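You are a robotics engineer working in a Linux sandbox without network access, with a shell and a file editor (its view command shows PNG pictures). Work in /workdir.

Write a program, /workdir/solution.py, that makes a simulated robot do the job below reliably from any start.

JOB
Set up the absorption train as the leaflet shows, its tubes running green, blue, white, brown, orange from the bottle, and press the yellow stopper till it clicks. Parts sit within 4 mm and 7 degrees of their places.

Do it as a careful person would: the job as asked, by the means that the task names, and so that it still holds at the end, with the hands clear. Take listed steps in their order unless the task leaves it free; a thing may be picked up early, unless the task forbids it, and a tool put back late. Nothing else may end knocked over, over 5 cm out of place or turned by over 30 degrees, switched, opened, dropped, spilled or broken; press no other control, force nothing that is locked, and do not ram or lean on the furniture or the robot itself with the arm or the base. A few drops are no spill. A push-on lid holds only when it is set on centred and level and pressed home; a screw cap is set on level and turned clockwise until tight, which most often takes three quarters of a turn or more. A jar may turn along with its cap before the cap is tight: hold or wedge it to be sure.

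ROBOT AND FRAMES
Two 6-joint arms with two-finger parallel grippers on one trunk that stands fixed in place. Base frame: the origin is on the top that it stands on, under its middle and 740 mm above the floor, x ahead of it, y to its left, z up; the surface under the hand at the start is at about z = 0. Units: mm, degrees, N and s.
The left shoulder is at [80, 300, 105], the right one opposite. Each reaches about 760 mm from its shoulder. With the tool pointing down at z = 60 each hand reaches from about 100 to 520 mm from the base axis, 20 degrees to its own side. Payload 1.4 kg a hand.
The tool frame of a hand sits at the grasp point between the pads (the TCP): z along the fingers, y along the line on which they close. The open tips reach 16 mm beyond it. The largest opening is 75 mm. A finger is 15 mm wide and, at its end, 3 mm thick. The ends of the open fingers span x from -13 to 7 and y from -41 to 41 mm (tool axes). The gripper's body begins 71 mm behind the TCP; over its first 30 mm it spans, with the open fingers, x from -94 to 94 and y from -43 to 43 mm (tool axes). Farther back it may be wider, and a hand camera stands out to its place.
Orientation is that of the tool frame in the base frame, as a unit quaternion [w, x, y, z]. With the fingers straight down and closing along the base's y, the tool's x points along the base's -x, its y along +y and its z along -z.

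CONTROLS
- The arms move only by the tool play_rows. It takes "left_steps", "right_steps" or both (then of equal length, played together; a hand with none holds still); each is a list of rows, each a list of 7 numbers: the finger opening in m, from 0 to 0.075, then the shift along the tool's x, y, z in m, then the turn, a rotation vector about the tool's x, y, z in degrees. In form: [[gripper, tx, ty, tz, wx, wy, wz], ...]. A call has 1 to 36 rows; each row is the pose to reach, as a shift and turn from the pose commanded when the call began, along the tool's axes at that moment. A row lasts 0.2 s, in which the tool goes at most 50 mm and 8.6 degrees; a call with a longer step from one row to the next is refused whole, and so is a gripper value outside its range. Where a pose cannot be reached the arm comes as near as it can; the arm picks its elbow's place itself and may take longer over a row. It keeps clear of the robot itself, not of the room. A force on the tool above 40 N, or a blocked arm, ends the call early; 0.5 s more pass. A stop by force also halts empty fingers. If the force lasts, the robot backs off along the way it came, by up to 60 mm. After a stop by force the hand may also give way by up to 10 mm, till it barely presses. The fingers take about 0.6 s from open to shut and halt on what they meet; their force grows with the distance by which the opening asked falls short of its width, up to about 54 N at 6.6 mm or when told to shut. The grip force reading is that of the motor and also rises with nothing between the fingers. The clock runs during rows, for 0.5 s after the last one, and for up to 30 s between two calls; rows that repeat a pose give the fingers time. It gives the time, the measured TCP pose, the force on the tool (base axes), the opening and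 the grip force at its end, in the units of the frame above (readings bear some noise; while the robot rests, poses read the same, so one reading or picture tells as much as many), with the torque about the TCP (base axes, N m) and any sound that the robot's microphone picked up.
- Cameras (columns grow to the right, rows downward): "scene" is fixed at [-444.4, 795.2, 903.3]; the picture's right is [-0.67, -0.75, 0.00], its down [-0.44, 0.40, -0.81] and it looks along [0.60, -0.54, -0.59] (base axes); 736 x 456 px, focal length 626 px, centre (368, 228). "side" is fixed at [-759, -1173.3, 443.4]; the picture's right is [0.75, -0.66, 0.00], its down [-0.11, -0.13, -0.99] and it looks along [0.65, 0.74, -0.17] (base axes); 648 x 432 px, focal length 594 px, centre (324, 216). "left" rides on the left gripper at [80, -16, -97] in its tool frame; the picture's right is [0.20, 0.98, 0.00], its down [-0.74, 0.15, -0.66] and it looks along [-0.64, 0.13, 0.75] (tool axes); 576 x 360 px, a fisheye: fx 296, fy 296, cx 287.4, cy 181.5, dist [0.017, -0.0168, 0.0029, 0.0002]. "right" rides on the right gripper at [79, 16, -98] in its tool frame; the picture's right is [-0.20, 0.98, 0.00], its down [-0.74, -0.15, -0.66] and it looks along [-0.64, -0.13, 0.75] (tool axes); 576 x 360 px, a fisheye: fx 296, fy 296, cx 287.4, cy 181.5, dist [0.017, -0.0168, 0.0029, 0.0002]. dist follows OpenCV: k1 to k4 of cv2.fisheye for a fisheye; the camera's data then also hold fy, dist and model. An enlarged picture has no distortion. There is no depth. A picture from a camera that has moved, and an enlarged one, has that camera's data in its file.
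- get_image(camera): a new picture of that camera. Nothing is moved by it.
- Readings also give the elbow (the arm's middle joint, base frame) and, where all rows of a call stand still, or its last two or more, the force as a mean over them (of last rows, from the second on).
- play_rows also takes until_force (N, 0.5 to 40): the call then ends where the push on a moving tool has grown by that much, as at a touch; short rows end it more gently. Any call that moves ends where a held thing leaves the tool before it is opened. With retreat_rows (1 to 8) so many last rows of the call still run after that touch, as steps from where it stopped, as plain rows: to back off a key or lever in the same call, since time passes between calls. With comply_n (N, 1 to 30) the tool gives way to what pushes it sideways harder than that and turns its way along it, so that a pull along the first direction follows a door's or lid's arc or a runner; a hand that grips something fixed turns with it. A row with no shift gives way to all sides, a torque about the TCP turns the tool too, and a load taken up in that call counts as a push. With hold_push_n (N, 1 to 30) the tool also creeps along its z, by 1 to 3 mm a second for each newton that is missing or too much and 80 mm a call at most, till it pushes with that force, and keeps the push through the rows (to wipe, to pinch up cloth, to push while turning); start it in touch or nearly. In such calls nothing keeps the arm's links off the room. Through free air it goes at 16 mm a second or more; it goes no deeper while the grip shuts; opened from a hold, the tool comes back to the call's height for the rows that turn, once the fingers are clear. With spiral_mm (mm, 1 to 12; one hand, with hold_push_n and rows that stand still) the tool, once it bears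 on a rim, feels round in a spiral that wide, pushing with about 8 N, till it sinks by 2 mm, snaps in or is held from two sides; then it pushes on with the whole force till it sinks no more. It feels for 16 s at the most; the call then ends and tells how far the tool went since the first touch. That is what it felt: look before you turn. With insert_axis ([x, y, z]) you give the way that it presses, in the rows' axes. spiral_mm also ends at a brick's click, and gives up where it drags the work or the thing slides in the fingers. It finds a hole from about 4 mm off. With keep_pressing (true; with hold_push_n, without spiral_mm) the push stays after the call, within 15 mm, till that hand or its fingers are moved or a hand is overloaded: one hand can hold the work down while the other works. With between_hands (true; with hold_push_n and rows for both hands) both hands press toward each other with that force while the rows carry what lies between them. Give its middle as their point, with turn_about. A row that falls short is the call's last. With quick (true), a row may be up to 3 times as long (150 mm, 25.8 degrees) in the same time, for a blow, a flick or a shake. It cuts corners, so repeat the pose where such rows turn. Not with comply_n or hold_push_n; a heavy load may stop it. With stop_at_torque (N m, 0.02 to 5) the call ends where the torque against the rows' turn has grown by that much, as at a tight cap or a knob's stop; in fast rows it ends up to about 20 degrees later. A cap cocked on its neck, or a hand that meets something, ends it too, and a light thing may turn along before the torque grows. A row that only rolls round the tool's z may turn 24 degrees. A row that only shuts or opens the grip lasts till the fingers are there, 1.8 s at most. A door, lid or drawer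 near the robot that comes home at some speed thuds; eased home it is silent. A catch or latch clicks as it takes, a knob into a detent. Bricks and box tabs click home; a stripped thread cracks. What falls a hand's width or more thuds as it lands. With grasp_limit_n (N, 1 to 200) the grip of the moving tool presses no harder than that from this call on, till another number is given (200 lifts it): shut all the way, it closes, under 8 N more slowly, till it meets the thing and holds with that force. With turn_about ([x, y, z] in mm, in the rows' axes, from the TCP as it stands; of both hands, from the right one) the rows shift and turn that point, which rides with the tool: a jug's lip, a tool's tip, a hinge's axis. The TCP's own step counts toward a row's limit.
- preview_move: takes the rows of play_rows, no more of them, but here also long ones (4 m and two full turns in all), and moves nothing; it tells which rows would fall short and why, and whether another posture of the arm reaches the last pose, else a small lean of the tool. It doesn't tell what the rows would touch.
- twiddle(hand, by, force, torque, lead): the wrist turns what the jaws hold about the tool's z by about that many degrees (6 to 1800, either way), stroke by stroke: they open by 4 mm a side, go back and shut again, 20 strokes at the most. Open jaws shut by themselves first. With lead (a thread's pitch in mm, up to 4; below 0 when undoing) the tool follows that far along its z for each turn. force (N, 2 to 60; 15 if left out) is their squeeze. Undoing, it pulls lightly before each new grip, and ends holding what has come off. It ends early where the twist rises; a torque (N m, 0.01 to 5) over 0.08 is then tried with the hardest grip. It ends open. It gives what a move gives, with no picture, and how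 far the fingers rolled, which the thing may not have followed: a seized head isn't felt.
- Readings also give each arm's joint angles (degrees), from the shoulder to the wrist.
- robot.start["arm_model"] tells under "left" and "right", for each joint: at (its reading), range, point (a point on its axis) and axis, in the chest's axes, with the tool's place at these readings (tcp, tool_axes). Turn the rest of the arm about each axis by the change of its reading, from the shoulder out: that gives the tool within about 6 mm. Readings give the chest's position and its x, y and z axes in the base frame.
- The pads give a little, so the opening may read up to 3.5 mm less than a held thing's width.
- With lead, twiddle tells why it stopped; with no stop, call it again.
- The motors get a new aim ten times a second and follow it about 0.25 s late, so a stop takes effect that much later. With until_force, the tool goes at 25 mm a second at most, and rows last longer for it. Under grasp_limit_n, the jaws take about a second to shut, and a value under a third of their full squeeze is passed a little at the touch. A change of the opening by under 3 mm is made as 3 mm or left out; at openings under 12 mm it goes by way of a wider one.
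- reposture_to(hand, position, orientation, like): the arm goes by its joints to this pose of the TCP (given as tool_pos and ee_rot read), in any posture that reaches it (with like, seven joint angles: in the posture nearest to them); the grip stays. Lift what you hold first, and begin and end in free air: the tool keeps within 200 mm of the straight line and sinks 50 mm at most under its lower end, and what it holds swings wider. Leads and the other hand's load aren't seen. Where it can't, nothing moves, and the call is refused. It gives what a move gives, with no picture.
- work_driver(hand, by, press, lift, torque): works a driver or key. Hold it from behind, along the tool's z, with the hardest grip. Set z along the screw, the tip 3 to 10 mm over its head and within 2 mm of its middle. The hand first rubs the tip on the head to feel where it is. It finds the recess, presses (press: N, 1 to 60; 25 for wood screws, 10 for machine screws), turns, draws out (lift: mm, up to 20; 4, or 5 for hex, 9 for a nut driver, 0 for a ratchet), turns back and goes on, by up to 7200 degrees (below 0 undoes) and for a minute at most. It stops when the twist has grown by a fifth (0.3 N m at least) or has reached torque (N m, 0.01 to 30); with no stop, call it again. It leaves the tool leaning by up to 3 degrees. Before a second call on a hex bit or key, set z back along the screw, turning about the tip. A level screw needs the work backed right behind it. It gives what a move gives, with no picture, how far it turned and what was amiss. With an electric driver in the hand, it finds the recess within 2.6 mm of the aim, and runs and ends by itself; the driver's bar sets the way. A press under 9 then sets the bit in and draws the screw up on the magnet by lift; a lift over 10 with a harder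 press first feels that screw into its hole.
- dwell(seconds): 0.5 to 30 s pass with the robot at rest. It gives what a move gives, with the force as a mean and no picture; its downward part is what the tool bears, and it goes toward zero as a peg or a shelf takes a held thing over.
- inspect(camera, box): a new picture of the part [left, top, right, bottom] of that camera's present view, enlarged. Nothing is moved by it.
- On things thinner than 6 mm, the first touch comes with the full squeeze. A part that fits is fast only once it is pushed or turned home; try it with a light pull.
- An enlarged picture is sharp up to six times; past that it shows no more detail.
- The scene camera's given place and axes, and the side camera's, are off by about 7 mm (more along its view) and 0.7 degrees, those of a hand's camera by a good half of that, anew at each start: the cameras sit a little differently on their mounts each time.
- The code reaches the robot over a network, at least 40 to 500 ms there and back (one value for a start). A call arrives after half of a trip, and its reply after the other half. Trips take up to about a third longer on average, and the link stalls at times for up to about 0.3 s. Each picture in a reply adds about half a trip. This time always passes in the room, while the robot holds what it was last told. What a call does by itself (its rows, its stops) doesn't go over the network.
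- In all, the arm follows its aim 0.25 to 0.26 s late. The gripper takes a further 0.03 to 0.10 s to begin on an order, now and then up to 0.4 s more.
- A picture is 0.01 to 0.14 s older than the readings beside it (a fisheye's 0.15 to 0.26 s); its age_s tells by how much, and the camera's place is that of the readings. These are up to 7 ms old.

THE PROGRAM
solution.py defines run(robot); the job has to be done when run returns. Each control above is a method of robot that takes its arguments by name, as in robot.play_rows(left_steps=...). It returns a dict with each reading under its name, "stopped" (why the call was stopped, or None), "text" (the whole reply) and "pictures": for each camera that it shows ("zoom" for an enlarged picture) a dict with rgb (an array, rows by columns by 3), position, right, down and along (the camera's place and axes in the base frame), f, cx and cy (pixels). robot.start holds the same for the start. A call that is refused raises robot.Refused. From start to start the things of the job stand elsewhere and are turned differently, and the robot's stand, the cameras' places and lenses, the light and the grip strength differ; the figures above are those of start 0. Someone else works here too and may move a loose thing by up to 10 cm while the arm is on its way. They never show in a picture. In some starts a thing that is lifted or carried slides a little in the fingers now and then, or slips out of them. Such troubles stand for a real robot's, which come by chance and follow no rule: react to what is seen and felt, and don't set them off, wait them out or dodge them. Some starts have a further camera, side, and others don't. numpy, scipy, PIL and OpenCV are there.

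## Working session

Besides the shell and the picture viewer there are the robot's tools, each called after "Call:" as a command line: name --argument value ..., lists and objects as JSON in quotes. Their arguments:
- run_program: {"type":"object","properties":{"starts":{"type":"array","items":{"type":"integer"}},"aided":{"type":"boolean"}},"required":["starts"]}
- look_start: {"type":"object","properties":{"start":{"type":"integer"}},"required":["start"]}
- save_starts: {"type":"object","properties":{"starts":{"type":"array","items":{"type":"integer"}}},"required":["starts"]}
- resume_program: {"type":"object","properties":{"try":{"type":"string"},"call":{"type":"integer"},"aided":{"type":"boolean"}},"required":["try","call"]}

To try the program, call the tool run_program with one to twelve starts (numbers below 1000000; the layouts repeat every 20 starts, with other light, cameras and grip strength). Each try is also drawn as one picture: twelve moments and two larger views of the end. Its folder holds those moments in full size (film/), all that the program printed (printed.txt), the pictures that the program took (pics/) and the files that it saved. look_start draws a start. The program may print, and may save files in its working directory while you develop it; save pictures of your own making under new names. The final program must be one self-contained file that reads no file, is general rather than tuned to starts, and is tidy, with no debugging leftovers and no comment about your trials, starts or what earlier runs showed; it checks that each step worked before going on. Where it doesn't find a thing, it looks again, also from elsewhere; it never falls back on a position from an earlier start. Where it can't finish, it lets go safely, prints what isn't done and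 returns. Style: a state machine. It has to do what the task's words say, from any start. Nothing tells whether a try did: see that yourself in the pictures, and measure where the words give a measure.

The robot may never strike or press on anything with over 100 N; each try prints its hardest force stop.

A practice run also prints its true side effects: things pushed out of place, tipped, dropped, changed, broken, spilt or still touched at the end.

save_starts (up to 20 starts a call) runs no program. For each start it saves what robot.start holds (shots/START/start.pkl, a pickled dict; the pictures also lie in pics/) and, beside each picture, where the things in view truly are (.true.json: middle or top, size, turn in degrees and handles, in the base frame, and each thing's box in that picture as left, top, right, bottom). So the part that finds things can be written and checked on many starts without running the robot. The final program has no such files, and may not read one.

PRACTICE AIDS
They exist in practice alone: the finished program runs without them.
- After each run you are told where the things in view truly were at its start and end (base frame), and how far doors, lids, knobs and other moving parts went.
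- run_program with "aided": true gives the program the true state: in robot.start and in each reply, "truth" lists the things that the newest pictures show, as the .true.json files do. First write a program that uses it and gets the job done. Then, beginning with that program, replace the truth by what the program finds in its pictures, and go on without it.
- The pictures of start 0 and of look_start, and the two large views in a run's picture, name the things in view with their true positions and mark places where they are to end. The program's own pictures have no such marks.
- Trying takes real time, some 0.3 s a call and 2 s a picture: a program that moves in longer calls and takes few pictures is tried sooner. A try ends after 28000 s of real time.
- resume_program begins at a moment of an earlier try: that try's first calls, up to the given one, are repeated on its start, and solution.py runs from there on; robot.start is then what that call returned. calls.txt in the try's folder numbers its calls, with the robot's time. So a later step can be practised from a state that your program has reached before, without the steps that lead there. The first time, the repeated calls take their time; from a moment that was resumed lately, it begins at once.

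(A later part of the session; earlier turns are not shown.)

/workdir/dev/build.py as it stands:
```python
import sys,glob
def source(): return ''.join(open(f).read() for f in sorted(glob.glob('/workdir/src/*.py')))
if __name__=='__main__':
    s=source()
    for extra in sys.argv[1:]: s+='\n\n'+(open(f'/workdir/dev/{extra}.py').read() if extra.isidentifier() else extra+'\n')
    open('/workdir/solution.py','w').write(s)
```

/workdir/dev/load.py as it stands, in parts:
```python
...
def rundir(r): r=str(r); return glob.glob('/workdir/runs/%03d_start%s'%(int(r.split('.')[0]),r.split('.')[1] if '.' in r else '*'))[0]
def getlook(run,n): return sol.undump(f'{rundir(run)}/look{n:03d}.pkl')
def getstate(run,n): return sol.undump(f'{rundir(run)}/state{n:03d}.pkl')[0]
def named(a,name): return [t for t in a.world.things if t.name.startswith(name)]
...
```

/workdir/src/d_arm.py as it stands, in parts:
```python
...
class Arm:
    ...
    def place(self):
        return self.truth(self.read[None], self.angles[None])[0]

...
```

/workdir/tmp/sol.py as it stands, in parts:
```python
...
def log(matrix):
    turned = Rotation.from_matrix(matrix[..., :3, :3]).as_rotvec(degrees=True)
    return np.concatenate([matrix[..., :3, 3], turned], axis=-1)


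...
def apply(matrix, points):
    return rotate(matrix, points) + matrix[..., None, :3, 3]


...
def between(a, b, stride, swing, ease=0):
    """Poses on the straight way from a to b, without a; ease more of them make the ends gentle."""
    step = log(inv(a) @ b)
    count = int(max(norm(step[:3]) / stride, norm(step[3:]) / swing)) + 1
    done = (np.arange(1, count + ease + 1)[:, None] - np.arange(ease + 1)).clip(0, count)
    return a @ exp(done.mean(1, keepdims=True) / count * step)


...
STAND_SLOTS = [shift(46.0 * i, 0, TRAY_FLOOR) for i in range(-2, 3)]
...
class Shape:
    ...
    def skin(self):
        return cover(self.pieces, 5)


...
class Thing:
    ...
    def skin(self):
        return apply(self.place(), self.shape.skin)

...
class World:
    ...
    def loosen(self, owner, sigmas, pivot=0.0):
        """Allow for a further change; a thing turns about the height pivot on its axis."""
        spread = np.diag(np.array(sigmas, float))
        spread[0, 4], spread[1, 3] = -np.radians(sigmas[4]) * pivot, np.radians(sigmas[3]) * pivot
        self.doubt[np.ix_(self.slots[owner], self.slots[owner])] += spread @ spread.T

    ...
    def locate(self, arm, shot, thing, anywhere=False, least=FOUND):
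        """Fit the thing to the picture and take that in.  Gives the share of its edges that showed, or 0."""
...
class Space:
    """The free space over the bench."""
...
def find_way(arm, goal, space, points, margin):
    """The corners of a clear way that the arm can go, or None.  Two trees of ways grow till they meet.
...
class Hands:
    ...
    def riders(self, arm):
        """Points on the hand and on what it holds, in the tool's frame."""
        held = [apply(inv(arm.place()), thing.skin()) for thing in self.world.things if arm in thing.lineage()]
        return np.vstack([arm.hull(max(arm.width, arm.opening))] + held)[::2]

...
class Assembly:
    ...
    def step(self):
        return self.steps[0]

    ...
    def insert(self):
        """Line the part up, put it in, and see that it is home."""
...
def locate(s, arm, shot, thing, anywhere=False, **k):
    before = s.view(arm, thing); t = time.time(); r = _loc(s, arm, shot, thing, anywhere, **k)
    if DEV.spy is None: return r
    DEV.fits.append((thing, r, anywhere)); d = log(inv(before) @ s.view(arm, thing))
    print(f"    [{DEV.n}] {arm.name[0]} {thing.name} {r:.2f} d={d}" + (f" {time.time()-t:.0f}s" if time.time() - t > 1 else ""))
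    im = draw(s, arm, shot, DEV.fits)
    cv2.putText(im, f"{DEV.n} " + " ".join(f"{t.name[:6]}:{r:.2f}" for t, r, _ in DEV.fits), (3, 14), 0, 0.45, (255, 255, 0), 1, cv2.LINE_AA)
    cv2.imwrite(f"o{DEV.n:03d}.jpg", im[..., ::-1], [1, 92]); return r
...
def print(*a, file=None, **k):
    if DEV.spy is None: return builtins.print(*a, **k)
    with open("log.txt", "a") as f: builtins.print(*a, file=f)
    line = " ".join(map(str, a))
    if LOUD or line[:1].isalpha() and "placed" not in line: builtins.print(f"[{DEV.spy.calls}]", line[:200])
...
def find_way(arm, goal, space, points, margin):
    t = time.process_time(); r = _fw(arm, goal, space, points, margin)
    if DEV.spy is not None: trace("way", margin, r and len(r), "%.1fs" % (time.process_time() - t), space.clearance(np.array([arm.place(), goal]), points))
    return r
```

Call:
run_program --starts '[88,108,89,86]'

```text
start 88: the program ran to its end; ended at 693 s after 476 calls; force stops 0; side effects: none; picture: runs/053_start88/film.png
truly, at the start (base frame, mm): absorption rack middle [213.0, -35.0, 41.0], turned -86.0 degrees; two-necked bottle middle [186.0, 289.0, 64.0], turned -91.0 degrees; green absorption tube middle [305.0, 240.0, 63.0], turned -89.0 degrees; blue absorption tube middle [301.0, 378.0, 63.0], turned -88.0 degrees; white absorption tube middle [307.0, 194.0, 63.0], turned -88.0 degrees; brown absorption tube middle [303.0, 332.0, 63.0], turned -88.0 degrees; orange absorption tube middle [302.0, 286.0, 63.0], turned -88.0 degrees; glass bridge middle [170.0, -302.0, 30.0], turned -90.0 degrees; glass bridge middle [170.0, -418.0, 30.0], turned -90.0 degrees; glass bridge middle [230.0, -302.0, 30.0], turned -90.0 degrees; glass bridge middle [230.0, -418.0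, 30.0], turned -90.0 degrees; glass bridge middle [290.0, -302.0, 30.0], turned -90.0 degrees; guard tube middle [350.0, -410.0, 49.0], turned -90.0 degrees; dropping funnel middle [350.0, -310.0, 57.0], turned -90.0 degrees; funnel stopper middle [290.0, -418.0, 21.0], turned 90.0 degrees; absorption tube tray middle [253.0, 285.0, 27.0], turned -88.0 degrees
truly, at the end (base frame, mm): absorption rack middle [213.0, -35.0, 41.0], turned -86.0 degrees; two-necked bottle middle [204.0, 90.0, 77.0], turned -86.0 degrees; green absorption tube middle [208.0, 40.0, 76.0], turned -86.0 degrees; blue absorption tube middle [210.0, -10.0, 76.0], turned -86.0 degrees; white absorption tube middle [214.0, -60.0, 76.0], turned -86.0 degrees; brown absorption tube middle [218.0, -109.0, 76.0], turned -87.0 degrees; orange absorption tube middle [221.0, -159.0, 76.0], turned -86.0 degrees; glass bridge middle [187.0, 64.0, 150.0], turned -87.0 degrees; glass bridge middle [228.0, 17.0, 150.0], turned 93.0 degrees; glass bridge middle [193.0, -36.0, 150.0], turned -85.0 degrees; glass bridge middle [235.0, -83.0, 150.0], turned 94.0 degrees; glass bridge middle [201.0, -135.0, 150.0], turned -84.0 degrees; guard tube middle [241.0, -158.0, 169.0], turned -84.0 degrees; dropping funnel middle [223.0, 91.0, 177.0], turned -87.0 degrees; funnel stopper middle [223.0, 91.0, 233.0], turned 93.0 degrees; bridge tray middle [255.0, -360.0, 9.0], turned -90.0 degrees
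[469] PRESS {'heard': 'snap'}
[476] real 91.800535745

start 108: the program ran to its end; ended at 433 s after 263 calls; force stops 0; side effects: none; picture: runs/053_start108/film.png
truly, at the start (base frame, mm): absorption rack middle [213.0, -35.0, 41.0], turned -86.0 degrees; two-necked bottle middle [186.0, 289.0, 64.0], turned -91.0 degrees; green absorption tube middle [305.0, 240.0, 63.0], turned -89.0 degrees; blue absorption tube middle [301.0, 378.0, 63.0], turned -88.0 degrees; white absorption tube middle [307.0, 194.0, 63.0], turned -88.0 degrees; brown absorption tube middle [303.0, 332.0, 63.0], turned -88.0 degrees; orange absorption tube middle [302.0, 286.0, 63.0], turned -88.0 degrees; glass bridge middle [170.0, -302.0, 30.0], turned -90.0 degrees; glass bridge middle [170.0, -418.0, 30.0], turned -90.0 degrees; glass bridge middle [230.0, -302.0, 30.0], turned -90.0 degrees; glass bridge middle [230.0, -418.0, 30.0], turned -90.0 degrees; glass bridge middle [290.0, -302.0, 30.0], turned -90.0 degrees; guard tube middle [350.0, -410.0, 49.0], turned -90.0 degrees; dropping funnel middle [350.0, -310.0, 57.0], turned -90.0 degrees; funnel stopper middle [290.0, -418.0, 21.0], turned 90.0 degrees; absorption tube tray middle [253.0, 285.0, 27.0], turned -88.0 degrees
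truly, at the end (base frame, mm): absorption rack middle [213.0, -35.0, 41.0], turned -86.0 degrees; two-necked bottle middle [204.0, 90.0, 77.0], turned -86.0 degrees; green absorption tube middle [207.0, 40.0, 76.0], turned -87.0 degrees; blue absorption tube middle [210.0, -9.0, 76.0], turned -86.0 degrees; white absorption tube middle [214.0, -59.0, 76.0], turned -86.0 degrees; brown absorption tube middle [217.0, -109.0, 76.0], turned -86.0 degrees; orange absorption tube middle [304.0, 288.0, 63.0], turned -88.0 degrees; glass bridge middle [170.0, -302.0, 30.0], turned -90.0 degrees; glass bridge middle [170.0, -418.0, 30.0], turned -90.0 degrees; glass bridge middle [230.0, -302.0, 30.0], turned -90.0 degrees; glass bridge middle [230.0, -418.0, 30.0], turned -90.0 degrees; glass bridge middle [290.0, -302.0, 30.0], turned -90.0 degrees; guard tube middle [350.0, -410.0, 49.0], turned -90.0 degrees; dropping funnel middle [350.0, -310.0, 57.0], turned -90.0 degrees; funnel stopper middle [290.0, -418.0, 21.0], turned 90.0 degrees; bridge tray middle [255.0, -360.0, 9.0], turned -90.0 degrees
[202] approach: the orange tube isn't where it was
[208] approach: the orange tube isn't where it was
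[217] approach: the orange tube isn't where it was
[226] approach: the orange tube isn't where it was
[235] approach: the orange tube isn't where it was
[244] approach: the orange tube isn't where it was
[253] approach: the orange tube isn't where it was
[262] approach: the orange tube isn't where it was
[262] Not done: placing the orange tube, placing the green-blue bridge, placing the white-brown bridge, placing the bottle-green bridge, placing the blue-white bridge, placing the brown-orange bridge, placi
[263] real 57.953142462

start 89: the program ran to its end; ended at 790 s after 499 calls; force stops 0; side effects: none; picture: runs/053_start89/film.png
truly, at the start (base frame, mm): absorption rack middle [314.0, 145.0, 41.0], turned -91.0 degrees; two-necked bottle middle [261.0, 494.0, 64.0], turned -90.0 degrees; green absorption tube middle [382.0, 448.0, 63.0], turned -90.0 degrees; blue absorption tube middle [382.0, 586.0, 63.0], turned -90.0 degrees; white absorption tube middle [381.0, 402.0, 63.0], turned -90.0 degrees; brown absorption tube middle [382.0, 540.0, 63.0], turned -90.0 degrees; orange absorption tube middle [382.0, 494.0, 63.0], turned -90.0 degrees; glass bridge middle [269.0, -106.0, 30.0], turned -92.0 degrees; glass bridge middle [265.0, -222.0, 30.0], turned -92.0 degrees; glass bridge middle [329.0, -109.0, 30.0], turned -92.0 degrees; glass bridge middle [325.0, -225.0, 30.0], turned -92.0 degrees; glass bridge middle [389.0, -111.0, 30.0], turned -92.0 degrees; guard tube middle [445.0, -221.0, 49.0], turned -92.0 degrees; dropping funnel middle [449.0, -121.0, 57.0], turned -92.0 degrees; funnel stopper middle [385.0, -227.0, 21.0], turned 88.0 degrees; bridge tray middle [352.0, -167.0, 9.0], turned -92.0 degrees
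truly, at the end (base frame, mm): absorption rack middle [314.0, 145.0, 41.0], turned -91.0 degrees; two-necked bottle middle [316.0, 270.0, 77.0], turned -91.0 degrees; green absorption tube middle [315.0, 220.0, 76.0], turned -91.0 degrees; blue absorption tube middle [314.0, 170.0, 76.0], turned -91.0 degrees; white absorption tube middle [314.0, 120.0, 76.0], turned -91.0 degrees; brown absorption tube middle [313.0, 70.0, 76.0], turned -91.0 degrees; orange absorption tube middle [313.0, 20.0, 76.0], turned -91.0 degrees; glass bridge middle [297.0, 245.0, 150.0], turned -90.0 degrees; glass bridge middle [334.0, 195.0, 150.0], turned -91.0 degrees; glass bridge middle [295.0, 146.0, 150.0], turned -90.0 degrees; glass bridge middle [333.0, 95.0, 150.0], turned -91.0 degrees; glass bridge middle [293.0, 46.0, 150.0], turned -89.0 degrees; guard tube middle [332.0, 19.0, 169.0], turned -91.0 degrees; dropping funnel middle [335.0, 270.0, 177.0], turned -92.0 degrees; funnel stopper middle [335.0, 270.0, 233.0], turned 89.0 degrees; absorption tube tray middle [331.0, 494.0, 27.0], turned -90.0 degrees
[492] PRESS {'heard': 'snap'}
[499] real 107.799420182

start 86: the program ran to its end; ended at 724 s after 493 calls; force stops 0; side effects: none; picture: runs/053_start86/film.png
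truly, at the start (base frame, mm): absorption rack middle [263.0, 101.0, 41.0], turned -94.0 degrees; two-necked bottle middle [239.0, 433.0, 64.0], turned -88.0 degrees; green absorption tube middle [361.0, 390.0, 63.0], turned -88.0 degrees; blue absorption tube middle [357.0, 528.0, 63.0], turned -88.0 degrees; white absorption tube middle [363.0, 344.0, 63.0], turned -88.0 degrees; brown absorption tube middle [359.0, 482.0, 63.0], turned -88.0 degrees; orange absorption tube middle [360.0, 436.0, 63.0], turned -88.0 degrees; glass bridge middle [220.0, -152.0, 30.0], turned -90.0 degrees; glass bridge middle [220.0, -268.0, 30.0], turned -90.0 degrees; glass bridge middle [280.0, -152.0, 30.0], turned -90.0 degrees; glass bridge middle [280.0, -268.0, 30.0], turned -90.0 degrees; glass bridge middle [340.0, -152.0, 30.0], turned -90.0 degrees; guard tube middle [400.0, -260.0, 49.0], turned -90.0 degrees; dropping funnel middle [400.0, -160.0, 57.0], turned -90.0 degrees; funnel stopper middle [340.0, -268.0, 21.0], turned 90.0 degrees; bridge tray middle [305.0, -210.0, 9.0], turned -90.0 degrees
truly, at the end (base frame, mm): absorption rack middle [263.0, 101.0, 41.0], turned -94.0 degrees; two-necked bottle middle [272.0, 226.0, 77.0], turned -94.0 degrees; green absorption tube middle [269.0, 176.0, 76.0], turned -94.0 degrees; blue absorption tube middle [265.0, 126.0, 76.0], turned -94.0 degrees; white absorption tube middle [261.0, 76.0, 76.0], turned -94.0 degrees; brown absorption tube middle [257.0, 27.0, 76.0], turned -94.0 degrees; orange absorption tube middle [254.0, -23.0, 76.0], turned -94.0 degrees; glass bridge middle [252.0, 202.0, 150.0], turned -94.0 degrees; glass bridge middle [286.0, 149.0, 150.0], turned -94.0 degrees; glass bridge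 middle [244.0, 102.0, 150.0], turned -95.0 degrees; glass bridge middle [279.0, 50.0, 150.0], turned -94.0 degrees; glass bridge middle [237.0, 3.0, 150.0], turned -94.0 degrees; guard tube middle [274.0, -24.0, 169.0], turned -91.0 degrees; dropping funnel middle [292.0, 224.0, 177.0], turned -95.0 degrees; funnel stopper middle [292.0, 224.0, 233.0], turned 84.0 degrees; absorption tube tray middle [309.0, 435.0, 27.0], turned -88.0 degrees
[486] PRESS {'heard': 'snap'}
[493] real 100.485481274
```

```bash
cd /workdir && sed -n '/== approach orange/,$p' runs/053_start108/log.txt | cut -c1-170 | head -90; grep "orange\|tube 0" runs/053_start108/log.txt | head -30 | cut -c1-120; cat dev/m.py; python3 dev/m.py 53.108 3 1.0 202 205 208 211 214 217
```

```text
== approach orange tube call 199 t=310.9
  way 22 3 0.4s [17.5 13.8]
  (200) l n=24 at [281.9 292.3 148.5] lag [-0.5  0.4 -1.3  0.4  0.4  0.2] F [2.1 0.1 1.5] w 37.4 g 0.0   
  (201) l n=1 at [281.7 292.1 148.3] lag [-0.7  0.2 -1.5  0.3  0.4  0.2] F [ 0.6 -0.3  0.2] w 37.4 g 0.1   
    [202] l tube stand 0.85 d=[-0.6  0.6  0.1  0.1  0.   0.1]
    [202] l orange tube 0.00 d=[-0.  0.  0.  0.  0.  0.]
approach: the orange tube isn't where it was
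== retry orange tube call 202 t=319.2
== search orange tube call 202 t=319.2
  way 22 2 0.3s [12.1 22. ]
  (203) l n=10 at [244.6 351.1 110.8] lag [-1.1 -0.7  0.7 -0.4 -0.   0.1] F [-0.4 -0.6  0.8] w 37.4 g 0.1   
  (204) l n=1 at [244.6 351.1 110.8] lag [-1.1 -0.7  0.7 -0.3  0.1  0.1] F [ 1.2  0.9 -0.2] w 37.4 g 0.1   
    [205] l fingers 0.80 d=[-0. -0.  0.  0.  0. -0.]
    [205] l tube stand 0.92 d=[-0.1 -0.7 -0.  -0.1  0.2 -0. ]
== approach orange tube call 205 t=323.7
  way 22 2 0.2s [22.  13.8]
  (206) l n=10 at [280.9 293.7 149.7] lag [-1.7  1.3 -0.2  0.2  0.  -0.1] F [1.  0.8 0.6] w 37.4 g 0.1   
  (207) l n=1 at [280.9 293.6 149.7] lag [-1.7  1.2 -0.2  0.2  0.  -0.1] F [ 1.1  0.8 -0.2] w 37.4 g 0.1   
    [208] l tube stand 0.86 d=[ 0.7  0.2  0.3  0.1 -0.1 -0.1]
    [208] l orange tube 0.00 d=[ 0.  0.  0. -0.  0.  0.]
approach: the orange tube isn't where it was
== retry orange tube call 208 t=328.6
== search orange tube call 208 t=328.6
  way 22 2 0.3s [13.2 22. ]
  (209) l n=10 at [225.8 346.3 109. ] lag [-0.9 -1.2  0.3 -0.3  0.2  0. ] F [0.8 1.3 0.8] w 37.4 g 0.1   
  (210) l n=1 at [225.7 346.3 109. ] lag [-1.  -1.2  0.3 -0.3  0.2  0. ] F [ 0.8 -0.1  0.4] w 37.4 g 0.1   
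    [211] l fingers 0.81 d=[-0. -0.  0.  0.  0. -0.]
    [211] l tube stand 0.94 d=[-0.9  0.   0.1  0.   0.3  0.1]
  way 22 3 2.6s [22.  15.8]
  (212) l n=24 at [150.1 -47.3 143.3] lag [-0.2  0.2  1.3 -0.3  0.1 -0.2] F [0.1 1.3 0.3] w 37.4 g 0.0   
  (213) l n=1 at [150.1 -47.3 143.3] lag [-0.2  0.2  1.3 -0.3  0.2 -0.1] F [ 1.4  1.3 -0.7] w 37.4 g 0.1   
    [214] l fingers 0.71 d=[-0. -0.  0. -0. -0. -0.]
    [214] l rack 0.65 d=[-0.  -1.2 -0.7 -0.4 -0.1  0.1]
== approach orange tube call 214 t=342.6
  way 22 3 0.7s [15.7 13.8]
  (215) l n=24 at [282.9 293.5 149. ] lag [ 0.7  1.1  0.2  0.3 -0.1  0.4] F [ 0.8  0.1 -0.5] w 37.4 g 0.1   
  (216) l n=1 at [282.9 293.4 148.9] lag [ 0.7  1.   0.1  0.3 -0.1  0.4] F [ 0.5 -0.5  0. ] w 37.4 g 0.0   
    [217] l tube stand 0.86 d=[-0.3  0.1  0.1  0.1 -0.   0. ]
    [217] l orange tube 0.00 d=[-0.  0.  0.  0.  0.  0.]
approach: the orange tube isn't where it was
== retry orange tube call 217 t=350.8
== search orange tube call 217 t=350.8
  way 22 2 0.4s [12.1 22. ]
  (218) l n=11 at [231.  358.4 101.9] lag [-1.  -1.7  0.3 -0.4  0.3  0.1] F [ 1.   0.4 -0.4] w 37.4 g 0.1   
  (219) l n=1 at [230.9 358.3 101.9] lag [-1.1 -1.8  0.3 -0.4  0.3  0.1] F [ 1.2 -0.2  0.4] w 37.4 g 0.1   
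    [220] l fingers 0.89 d=[-0. -0.  0.  0.  0.  0.]
    [220] l tube stand 0.90 d=[-0.9 -0.1  0.1  0.   0.2  0.1]
  way 22 2 0.3s [22.   7.9]
  (221) l n=18 at [181.1 100.8 147.4] lag [-1.2  0.4  0.8 -0.3  0.2 -0. ] F [0.  0.1 0.2] w 37.4 g 0.0   
  (222) l n=1 at [180.9 100.8 147.3] lag [-1.4  0.4  0.7 -0.3  0.2 -0. ] F [-0.8  0.4  0.8] w 37.4 g 0.0   
    [223] l fingers 0.95 d=[-0. -0. -0. -0.  0. -0.]
    [223] l rack 0.65 d=[ 0.7  0.3  0.3  0.2 -0.2 -0.1]
== approach orange tube call 223 t=361.5
  way 22 2 0.2s [ 8.2 13.8]
  (224) l n=14 at [281.3 292.1 149.5] lag [-1.8 -0.1  0.4  0.4  0.3  0.4] F [-0.3  0.6  0.1] w 37.4 g 0.0   
  (225) l n=1 at [281.3 292.  149.4] lag [-1.8 -0.2  0.4  0.4  0.2  0.3] F [0.4 0.1 1.4] w 37.4 g 0.1   
    [226] l tube stand 0.86 d=[-0.5  0.4  0.2  0.1  0.   0. ]
    [226] l orange tube 0.00 d=[ 0.  0.  0. -0. -0. -0.]
approach: the orange tube isn't where it was
== retry orange tube call 226 t=367.3
== search orange tube call 226 t=367.3
  way 22 2 0.2s [12.8 22. ]
  (227) l n=10 at [247.  349.3 102.1] lag [-0.7 -0.9  0.3 -0.4  0.2  0.1] F [0.1 0.6 1.9] w 37.4 g 0.1   
  (228) l n=1 at [246.9 349.3 102.1] lag [-0.8 -0.9  0.3 -0.4  0.2  0.1] F [ 0.  -0.6  0.8] w 37.4 g 0.0   
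    [229] l fingers 0.82 d=[-0. -0.  0.  0.  0.  0.]
    [229] l tube stand 0.93 d=[-0.6 -0.2 -0.  -0.   0.1  0.1]
  way 22 2 0.3s [22. 22.]
  (230) l n=15 at [148.7 104.4 186.4] lag [-3.7  1.6 -1.1  0.3  0.5 -0.1] F [1.4 0.9 0.5] w 37.4 g 0.0   
  (231) l n=1 at [149.  104.5 186.4] lag [-3.4  1.7 -1.1  0.3  0.5 -0.1] F [-0.5  0.  -0.6] w 37.4 g 0.0   
    [232] l fingers 0.92 d=[-0. -0. -0.  0.  0. -0.]
    [232] l rack 0.68 d=[ 0.9  0.   0.1  0.1 -0.2 -0. ]
== approach orange tube call 232 t=377.0
  way 22 2 0.2s [22.  13.9]
  (233) l n=14 at [285.6 291.4 150.7] lag [1.4 0.5 0.6 0.5 0.3 0.2] F [ 0.6 -0.6  0.9] w 37.4 g 0.1   
  (234) l n=1 at [285.1 291.4 149.9] lag [ 0.9  0.5 -0.1  0.4  0.4  0.2] F [0.8 0.7 0.3] w 37.4 g 0.1   
    [235] l tube stand 0.89 d=[-0.6 -0.6  0.6 -0.2 -0.1  0. ]
    [235] l orange tube 0.00 d=[ 0.  0.  0. -0.  0.  0.]
approach: the orange tube isn't where it was
== retry orange tube call 235 t=382.8
== search orange tube call 235 t=382.8
  way 22 2 0.3s [13.2 22. ]
  (236) l n=11 at [215.7 382.1 127. ] lag [ 1.5 -0.7  1.7 -0.4 -0.5  0.4] F [-0.1  1.2  0.8] w 37.4 g 0.1   
  (237) l n=1 at [215.7 382.  127. ] lag [ 1.5 -0.8  1.7 -0.4 -0.5  0.4] F [ 0.5 -0.8  1. ] w 37.4 g 0.1   
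    [238] l fingers 0.65 d=[-0.  0.  0.  0.  0.  0.]
    [238] l tube stand 0.93 d=[-0.5 -0.3 -0.3 -0.1  0.1  0.1]
  way 22 1 0.0s [22. 22.]
  (239) l n=12 at [150.9 119.9 194.7] lag [-1.5  0.1 -0.6 -0.3  0.2 -0.1] F [1.9 0.  1.4] w 37.4 g 0.1   
  (240) l n=1 at [150.7 119.8 194.7] lag [-1.7  0.  -0.6 -0.1  0.3 -0.1] F [0.  0.9 0.9] w 37.4 g 0.0   
    [241] l fingers 0.97 d=[-0. -0.  0.  0.  0.  0.]
    [241] l rack 0.67 d=[ 0.4  0.2 -0.6  0.2 -0.1 -0.1]
    [26] l tube 0.75 d=[ 0.1 -0.8 -0.2 -1.2 -0.2  0.1]
    [26] l tube 0.76 d=[ 0.6 -0.6 -0.4 -1.2 -0.2 -0.1]
    [26] l tube 0.86 d=[ 0.7  0.3 -0.4  1.2 -0.3 -0.1]
    [26] l tube 0.84 d=[-0.7  0.3  0.1  0.3  1.6 -1.3]
    [26] l tube 0.81 d=[ 0.3 -0.8  0.2 -1.5 -0.4 -0. ]
    [29] l tube 0.71 d=[ 0.   1.6 -0.5 -0.3  0.1 -0.3]
    [29] l tube 0.62 d=[ 0.1  0.5  0.  -0.1  0.  -0. ]
    [29] l tube 0.80 d=[ 0.2  0.3  0.3  0.  -0.2 -0.1]
    [29] l tube 0.80 d=[ 0.2  0.6  0.  -0.2  0.1  0.4]
    [29] l tube 0.90 d=[ 0.8  0.5  0.3 -0.1 -0.3  0.1]
    [87] l green tube 0.91 d=[-1.  -0.5  0.7 -0.   0.5  0.1]
    [90] l green tube 0.92 d=[-0.6  0.   0.5 -0.2  0.2  0.1]
    [94] l green tube 0.87 d=[-0.5 -1.1  0.  -0.4 -0.   0.3]
    [97] l green tube 0.84 d=[ 0.3  0.2 -0.   0.1 -0.2  0.5]
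    [100] l green tube 0.83 d=[ 0.1  0.2  0.   0.1 -0.1  0.2]
    [109] l green tube 0.79 d=[-1.   0.4  0.1  0.2  0.5  0.1]
    [114] l green tube 0.78 d=[-0.5  0.7  0.5  1.   0.2 -1. ]
    [117] l blue tube 0.85 d=[-0.   0.   0.2  0.3  0.  -0.1]
    [120] l blue tube 0.77 d=[-0.5  0.2  0.2  0.1  0.  -0.1]
    [124] l blue tube 0.82 d=[-0.2 -1.5  0.2 -0.5 -0.  -0.2]
    [127] l blue tube 0.83 d=[-0.1  0.3 -0.   0.2  0.1 -0.2]
    [130] l blue tube 0.84 d=[-0.1 -0.   0.   0.   0.  -0. ]
    [138] l blue tube 0.83 d=[-0.3  0.3  0.1  0.2  0.2 -0.1]
    [143] l blue tube 0.87 d=[ 0.6 -0.4  0.4  0.1 -1.  -0. ]
    [146] l white tube 0.86 d=[-0.7  0.2  0.1  0.5  0.3  0.3]
    [149] l white tube 0.83 d=[ 0.1 -0.5 -0.2  0.   0.1  0.1]
    [154] l white tube 0.87 d=[-0.5 -0.7  0.5 -0.3  0.1 -0. ]
    [157] l white tube 0.83 d=[ 0.3  0.  -0.   0.1 -0.2  0.1]
    [160] l white tube 0.82 d=[-0.1 -0.   0.1  0.  -0.   0. ]
    [167] l white tube 0.82 d=[-0.4  0.   0.   0.   0.2  0.1]
import sys,glob,cv2,numpy as np
# usage: m.py run cols scale n n n ...   (overlays; p123 = raw picture; f3 = film)
R=lambda r:glob.glob('/workdir/runs/%03d_start%s'%(int(r.split('.')[0]),r.split('.')[1] if '.' in r else '*'))[0]; run=R(sys.argv[1]); cols=int(sys.argv[2]); sc=float(sys.argv[3]); ims=[]
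for n in sys.argv[4:]:
    if ':' in n: run=R(n.split(':')[0]); n=n.split(':')[1]
    if n[0]=='f': im=cv2.imread(sorted(glob.glob(run+'/film/*.*g'))[int(n[1:])])
    else: im=cv2.imread(f'{run}/o{int(n):03d}.jpg')
    ims.append(cv2.resize(im,None,fx=sc,fy=sc,interpolation=cv2.INTER_AREA if sc<1 else cv2.INTER_CUBIC))
w=max(i.shape[1] for i in ims); rows=[]
for k in range(0,len(ims),cols):
    r=ims[k:k+cols]; W=np.zeros((max(i.shape[0] for i in r),w*cols,3),np.uint8)
    for j,i in enumerate(r): W[:i.shape[0],j*w:j*w+i.shape[1]]=i
    rows.append(W)
cv2.imwrite('/workdir/tmp/a.png',np.vstack(rows))
```

View /workdir/tmp/a.png

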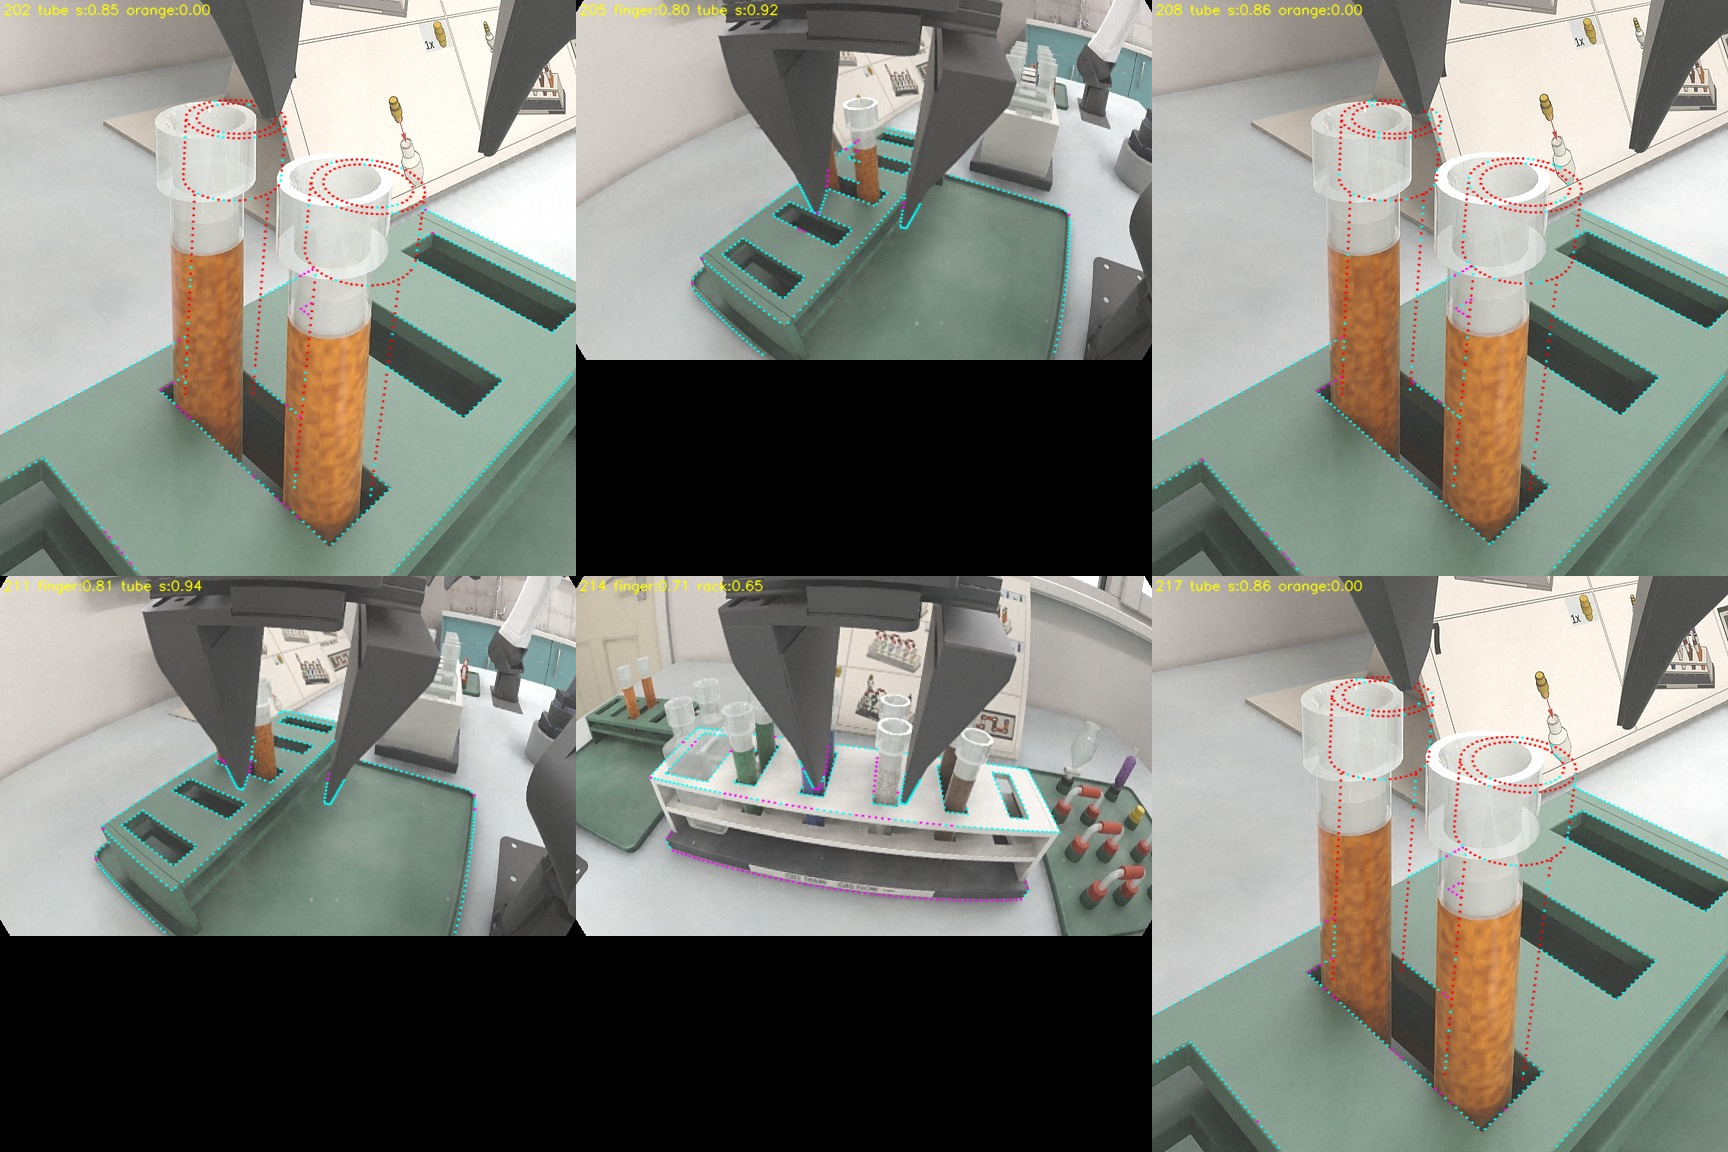

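```bash
cd /workdir && cat > tmp/o3.py <<'E'
import sys; sys.path.insert(0,'/workdir/dev')
from load import *
for f in sorted(glob.glob(rundir('53.108')+'/look*.pkl')):
    n=int(f[-7:-4])
    if n<26 or n>208: continue
    a,arm,shot=getlook('53.108',n)
    if not named(a,'orange'): continue
    t=named(a,'orange')[0]
    if not a.world.locate(arm,shot,a.stand): continue
    b=t.local.copy(); a.world.loosen(t,[1,1,1,2,2,2],40)
    r=a.world.locate(arm,shot,t)
    print(n,a.state.name,a.step.part.name if a.steps else '',round(r,2),log(inv(STAND_SLOTS[2])@b),log(inv(STAND_SLOTS[2])@t.local))
E
python3 tmp/o3.py
```

```text
32 SURVEY  0.0 [ 0.75  0.33 -0.09  1.   -0.29 -0.21] [ 0.75  0.33 -0.09  1.   -0.29 -0.21]
35 SURVEY  0.0 [ 0.75  0.36 -0.1   1.02 -0.24 -0.18] [ 0.75  0.36 -0.1   1.02 -0.24 -0.18]
45 SURVEY  0.55 [ 0.71  0.33 -0.08  1.   -0.22 -0.14] [0.45 0.2  0.04 0.83 0.15 0.09]
48 SURVEY  0.0 [ 0.72  0.34 -0.07  1.02 -0.23 -0.16] [ 0.72  0.34 -0.07  1.02 -0.23 -0.16]
52 APPROACH bottle 0.0 [ 0.73  0.34 -0.06  1.01 -0.25 -0.2 ] [ 0.73  0.34 -0.06  1.01 -0.25 -0.2 ]
56 GRASP bottle 0.0 [ 0.73  0.34 -0.06  1.03 -0.25 -0.2 ] [ 0.73  0.34 -0.06  1.03 -0.25 -0.2 ]
60 LIFT bottle 0.0 [ 0.73  0.35 -0.08  1.01 -0.25 -0.2 ] [ 0.73  0.35 -0.08  1.01 -0.25 -0.2 ]
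63 CARRY bottle 0.0 [ 0.72  0.34 -0.07  1.01 -0.24 -0.16] [ 0.72  0.34 -0.07  1.01 -0.24 -0.16]
66 INSERT bottle 0.0 [ 0.73  0.35 -0.07  1.03 -0.24 -0.19] [ 0.73  0.35 -0.07  1.03 -0.24 -0.19]
79 INSERT bottle 0.0 [ 0.74  0.36 -0.07  1.05 -0.26 -0.2 ] [ 0.74  0.36 -0.07  1.05 -0.26 -0.2 ]
87 APPROACH green tube 0.88 [ 0.73  0.35 -0.06  1.04 -0.23 -0.18] [-0.06 -1.2   1.14  0.58  0.09 -0.03]
90 GRASP green tube 0.88 [ 0.71  0.33  0.03  1.05 -0.19 -0.18] [ 0.3  -0.74  0.54  0.88  0.09 -0.07]
94 LIFT green tube 0.92 [ 0.71  0.34  0.04  1.08 -0.19 -0.17] [ 0.62 -0.13  0.78  1.42 -0.08 -0.13]
109 INSERT green tube 0.0 [ 0.7   0.31  0.04  1.03 -0.2  -0.18] [ 0.7   0.31  0.04  1.03 -0.2  -0.18]
117 APPROACH blue tube 0.97 [ 0.72  0.32  0.03  1.04 -0.19 -0.18] [ 0.62  0.05 -0.06  1.18 -0.13  0.05]
120 GRASP blue tube 0.9 [ 0.72  0.33  0.04  1.08 -0.18 -0.16] [ 0.67  0.06 -0.1   1.21 -0.14  0.17]
124 LIFT blue tube 0.94 [ 0.72  0.33  0.04  1.07 -0.18 -0.18] [ 0.77 -0.5   0.03  0.84 -0.25  0.12]
127 CARRY blue tube 0.0 [ 0.71  0.34  0.04  1.08 -0.18 -0.17] [ 0.71  0.34  0.04  1.08 -0.18 -0.17]
130 INSERT blue tube 0.0 [ 0.72  0.34  0.04  1.09 -0.18 -0.17] [ 0.72  0.34  0.04  1.09 -0.18 -0.17]
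138 INSERT blue tube 0.0 [ 0.71  0.34  0.04  1.09 -0.18 -0.16] [ 0.71  0.34  0.04  1.09 -0.18 -0.16]
146 APPROACH white tube 0.0 [ 0.72  0.36  0.05  1.12 -0.17 -0.15] [ 0.72  0.36  0.05  1.12 -0.17 -0.15]
149 GRASP white tube 0.88 [ 0.7   0.38  0.04  1.2  -0.15 -0.15] [ 1.19  1.14  0.22  2.05 -0.12  0.38]
154 LIFT white tube 0.0 [ 0.7   0.39  0.04  1.22 -0.15 -0.15] [ 0.7   0.39  0.04  1.22 -0.15 -0.15]
175 APPROACH brown tube 0.91 [ 0.71  0.38  0.03  1.18 -0.15 -0.16] [ 0.65 -0.54 -0.01 -1.3  -2.18  0.01]
178 GRASP brown tube 0.87 [ 0.7   0.37  0.03  1.19 -0.14 -0.14] [ 0.53 -0.43 -0.03 -1.22 -2.06 -0.06]
182 LIFT brown tube 0.91 [ 0.7   0.38  0.03  1.21 -0.14 -0.14] [ 0.84  0.06  0.27 -0.84 -2.12 -0.5 ]
202 APPROACH orange tube 0.89 [ 0.7   0.38  0.03  1.19 -0.13 -0.14] [ 0.54 -0.57  0.45 -1.24 -2.2   0.06]
205 SEARCH orange tube 0.8 [ 0.7   0.38  0.03  1.19 -0.14 -0.15] [ 1.66  0.37  0.15 -0.75 -2.71  0.22]
208 APPROACH orange tube 0.9 [ 0.7   0.38  0.03  1.19 -0.14 -0.15] [ 0.63 -0.53  0.44 -1.24 -2.19  0.04]
```

```bash
cd /workdir && sed -n '/== approach white/,/== grasp brown/p' runs/053_start108/log.txt | cut -c1-150; python3 dev/m.py 53.108 3 0.8 146 149 154 157 172 175
```

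```text
== approach white tube call 143 t=229.2
  way 22 2 0.3s [17.8 12.9]
  (144) l n=14 at [292.9 200.8 151.3] lag [ 0.  -0.6 -0.9  0.3 -0.1  0.2] F [ 0.4 -0.7 -0.2] w 36.7 g 0.1   
  (145) l n=1 at [292.9 200.8 151.3] lag [ 0.  -0.6 -0.9  0.3 -0.1  0.2] F [ 0.5 -0.7  0.3] w 36.7 g 0.1   
    [146] l tube stand 0.82 d=[ 0.  -0.6 -0.2 -0.6 -0.3 -0.2]
    [146] l white tube 0.86 d=[-0.7  0.2  0.1  0.5  0.3  0.3]
   grasp az -74 tilt 25 point [  0. -19. 113.]
== grasp white tube call 146 t=235.2
  (147) l n=5 at [291.4 201.4 120.8] lag [-0.9  0.5 -1.3  0.6  0.4  0.2] F [ 1.1 -0.2  1.9] w 36.7 g 0.1   
  (148) l n=1 at [291.4 201.5 120.8] lag [-0.9  0.6 -1.3  0.6  0.4  0.2] F [ 1.2 -0.3 -0.2] w 36.7 g 0.1   
    [149] l white tube 0.83 d=[ 0.1 -0.5 -0.2  0.   0.1  0.1]
    [149] l fingers 0.91 d=[ 0. -0. -0. -0.  0. -0.]
  (150) l n=3 at [291.7 201.5 121.8] lag [-1.   1.4 -0.7  0.4  0.3  0.1] F [0.1 0.2 1.2] w 36.7 g 0.1   
  (151) l n=3 at [291.7 201.1 121.5] lag [-1.   1.  -1.   0.4  0.2  0.1] F [0.3 0.1 0.6] w 19.9 g 48.7 {'grasp_limit_n': 50}  
== lift white tube call 151 t=241.6
  (152) l n=7 at [291.2 201.1 183.9] lag [-1.2  0.8 -2.1  0.4  0.1 -0. ] F [-2.5  1.4 -4.2] w 19.9 g 49.7   
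  (153) l n=1 at [291.4 201.2 184.1] lag [-1.   0.9 -1.9  0.4  0.1  0.1] F [ 0.4 -0.3 -1.6] w 19.9 g 49.1   
    [154] l white tube 0.87 d=[-0.5 -0.7  0.5 -0.3  0.1 -0. ]
== carry white tube call 154 t=244.5
  way 22 3 1.2s [13.8 15.5]
  (155) l n=19 at [198.5 -43.2 212.7] lag [-0.2  0.5 -1.5 -0.   0.3 -0.1] F [0.1 0.  0.3] w 19.9 g 49.0   
  (156) l n=1 at [198.  -43.4 212.8] lag [-0.7  0.3 -1.4  0.1  0.2  0. ] F [-0.1  0.5  0.4] w 19.9 g 49.2   
    [157] l rack 0.90 d=[-0.6  0.4  0.2  0.3  0.1 -0. ]
    [157] l white tube 0.83 d=[ 0.3  0.  -0.   0.1 -0.2  0.1]
== insert white tube call 157 t=251.7
  (158) l n=4 at [202.5 -56.9 209.7] lag [-1.3  0.7 -1.3  0.3  0.4 -0.2] F [ 0.7  2.3 -0.9] w 19.9 g 49.0   
  (159) l n=1 at [202.6 -56.9 209.8] lag [-1.2  0.7 -1.2  0.3  0.5 -0. ] F [-0.3  0.5 -0.4] w 19.9 g 48.6   
    [160] l rack 0.92 d=[ 0.1  0.1  0.4  0.1 -0.1  0. ]
    [160] l white tube 0.82 d=[-0.1 -0.   0.1  0.  -0.   0. ]
  (161) l n=3 at [203.2 -57.  196.8] lag [-1.2  0.7 -5.   1.   0.8 -0.1] F [-1.2 -0.8  0.8] w 19.9 g 49.3   
  (162) l n=3 at [203.2 -57.1 199.5] lag [-1.4  0.5 -4.6  0.9  0.9 -0. ] F [ 0.5 -1.2  0.7] w 19.9 g 49.4   
  (163) l n=3 at [203.1 -56.7 200.9] lag [-1.6  0.8 -3.8  0.9  0.6 -0.1] F [ 0.8 -0.8  1. ] w 19.9 g 49.0   
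  (164) l n=7 at [203.9 -57.  175.3] lag [-0.9  0.7 -4.2  0.9  0.7  0.1] F [ 1.6 -2.6  0.5] w 19.9 g 48.8   
  lower_in True 41.9
  (165) l n=7 at [203.  -56.3 133.6] lag [-1.6  1.4  4.   0.   0.1  0. ] F [ 0.5 -0.3  5.2] w 19.9 g 49.3   
  (166) l n=1 at [203.3 -56.1 133.6] lag [-1.3  1.6  4.   0.   0.1  0. ] F [ 0.1 -0.2  3.4] w 19.9 g 49.3   
    [167] l rack 0.78 d=[-0.4  1.   0.5  0.7  0.1  0.1]
    [167] l white tube 0.82 d=[-0.4  0.   0.   0.   0.2  0.1]
  insert State.RELEASE 0.0
== release white tube call 167 t=263.7
  (168) l n=1 at [204.1 -55.6 133.7] lag [-1.4  1.2 -1.8  0.7  0.5  0. ] F [-0.3  0.  -0.6] w 19.9 g 49.1   
  (169) l n=3 at [203.6 -56.1 133.6] lag [-1.9  0.7 -1.9  0.4  0.5 -0. ] F [-0.4  0.8 -0.3] w 37.1 g 0.0   
  (170) l n=5 at [203.2 -55.8 169.3] lag [-0.1  0.3 -0.4 -0.2 -0.1 -0.1] F [-0.5  0.7 -1.7] w 37.1 g 0.0   
== check white tube call 170 t=268.1
  (171) l n=1 at [203.2 -55.8 169.3] lag [-0.1  0.3 -0.4 -0.2 -0.1  0. ] F [ 0.2  0.6 -0.4] w 37.1 g 0.1   
    [172] l rack 0.83 d=[ 0.3 -0.1 -0.6 -0.2 -0.1 -0. ]
    [172] l white tube 0.76 d=[ 0.4 -0.1  0.9  0.3 -1.  -0.1]
  white tube placed [-0.  -0.6  0.8 -1.  -0.4 -0.1]
== next white tube call 172 t=269.0
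== approach brown tube call 172 t=269.0
  way 22 3 0.3s [18.5 13.3]
  (173) l n=24 at [283.  337.6 152. ] lag [-0.2  0.4  0.8  0.1 -0.2  0.3] F [ 0.  -0.1  0.3] w 37.1 g 0.1   
  (174) l n=1 at [282.9 337.5 152. ] lag [-0.3  0.3  0.8  0.1 -0.2  0.3] F [ 0.4 -0.8 -0.1] w 37.1 g 0.1   
    [175] l tube stand 0.87 d=[-0.9  0.1  0.5  0.1  0.1  0.1]
    [175] l brown tube 0.89 d=[-0.3 -0.   0.   0.   0.2  0.1]
   grasp az -51 tilt 24 point [  0. -19. 113.]
== grasp brown tube call 175 t=277.0
```

View /workdir/tmp/a.png

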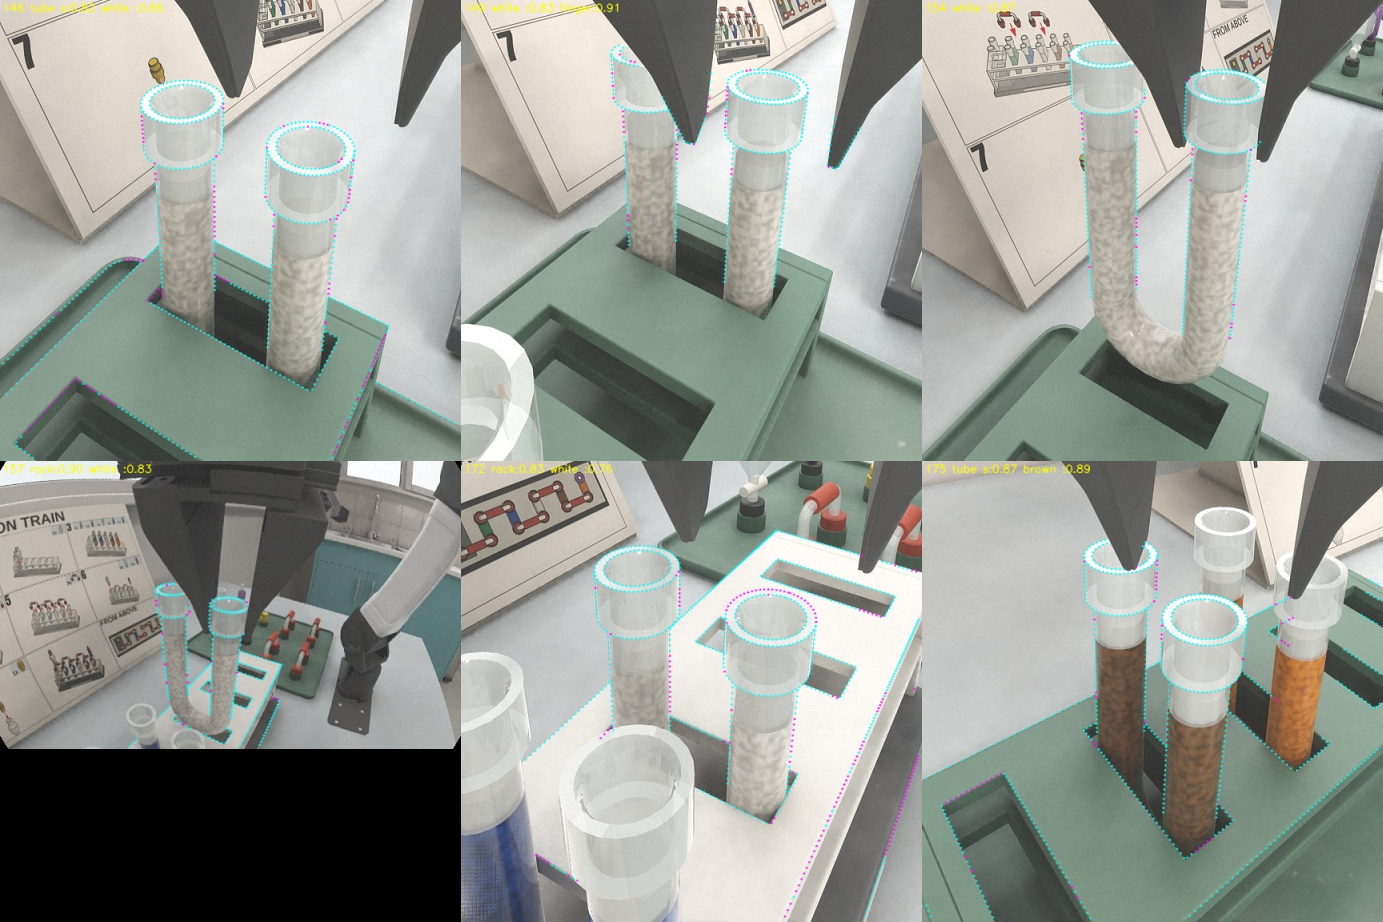

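```bash
cd /workdir && cat tmp/clear.py; sed -n 173,174p runs/053_start108/calls.txt | cut -c1-400
```

```text
exec(open('/workdir/dev/load.py').read())
import re
leads=[]
for run in sorted(sum([glob.glob('/workdir/runs/%03d_*'%int(r)) for r in sys.argv[1:]],[])):
    out=[]; txt=open(run+'/log.txt').read()
    for m in re.finditer(r'== insert (.*) call (\d+)',txt):
        a,_=undump(f'{run}/state{int(m[2]):03d}.pkl'); s=a.step
        c=Space(a.world).clearance(a.arm.place()[None],apply(s.part.local,s.part.shape.skin))[0]
        out.append(f'{m[1][0]}{c:.0f}')
    for f in glob.glob(run+'/state*.pkl')[::2]: leads.append(undump(f)[0].arm.lead)
    print(run[-11:],' '.join(out))
L=np.array(leads); print(np.percentile(L,[0,0.5,5,50,95,99.5,100],axis=0))
173 276.1 s play_rows
174 277.0 s play_rows
```

```bash
cd /workdir && cat > tmp/o4.py <<'E'
import sys; sys.path.insert(0,'/workdir/dev')
from load import *
a=getstate('53.108',172); b=getstate('53.108',175)
arm=a.arm; goal=b.arm.place(); arm.opening=37
sp=Space(a.world); pts=a.hands.riders(arm); t=named(a,'orange')[0]; tr=cKDTree(t.skin())
for k in range(6):
    way=find_way(arm,goal,sp,pts,22); P=[arm.place()]
    for w in way: P+=list(between(P[-1],w,8,3))
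    P=np.array(P); d=tr.query(apply(P,pts))[0].min(1); i=d.argmin()
    print([w[:3,3].round() for w in way],'min',d.min().round(1),P[i][:3,3], 'last',d[-14:].round())
E
python3 tmp/o4.py
```

```text
[array([322., 249., 199.]), array([283., 337., 151.])] min 22.3 [286.18 330.66 154.87] last [58. 53. 49. 45. 42. 38. 35. 33. 30. 26. 23. 22. 22. 23.]
[array([217., -28., 187.]), array([295., 328., 166.]), array([283., 337., 151.])] min 23.3 [283.4  336.93 151.46] last [36. 34. 33. 30. 28. 27. 26. 26. 26. 29. 27. 26. 24. 23.]
[array([291.,  46., 213.]), array([307., 294., 180.]), array([283., 337., 151.])] min 22.9 [286.36 331.59 155.05] last [47. 44. 43. 42. 41. 40. 37. 34. 31. 27. 24. 24. 23. 23.]
[array([293., 319., 200.]), array([283., 337., 151.])] min 23.3 [283.4  336.93 151.46] last [57. 58. 59. 59. 59. 60. 61. 54. 48. 42. 37. 32. 27. 23.]
[array([203., -56., 194.]), array([299., 311., 178.]), array([283., 337., 151.])] min 23.3 [283.4  336.93 151.46] last [44. 42. 40. 39. 39. 39. 39. 39. 35. 31. 28. 26. 24. 23.]
[array([303., 304., 209.]), array([283., 337., 151.])] min 23.3 [283.4  336.93 151.46] last [67. 68. 67. 68. 69. 62. 56. 50. 44. 38. 34. 30. 26. 23.]
```

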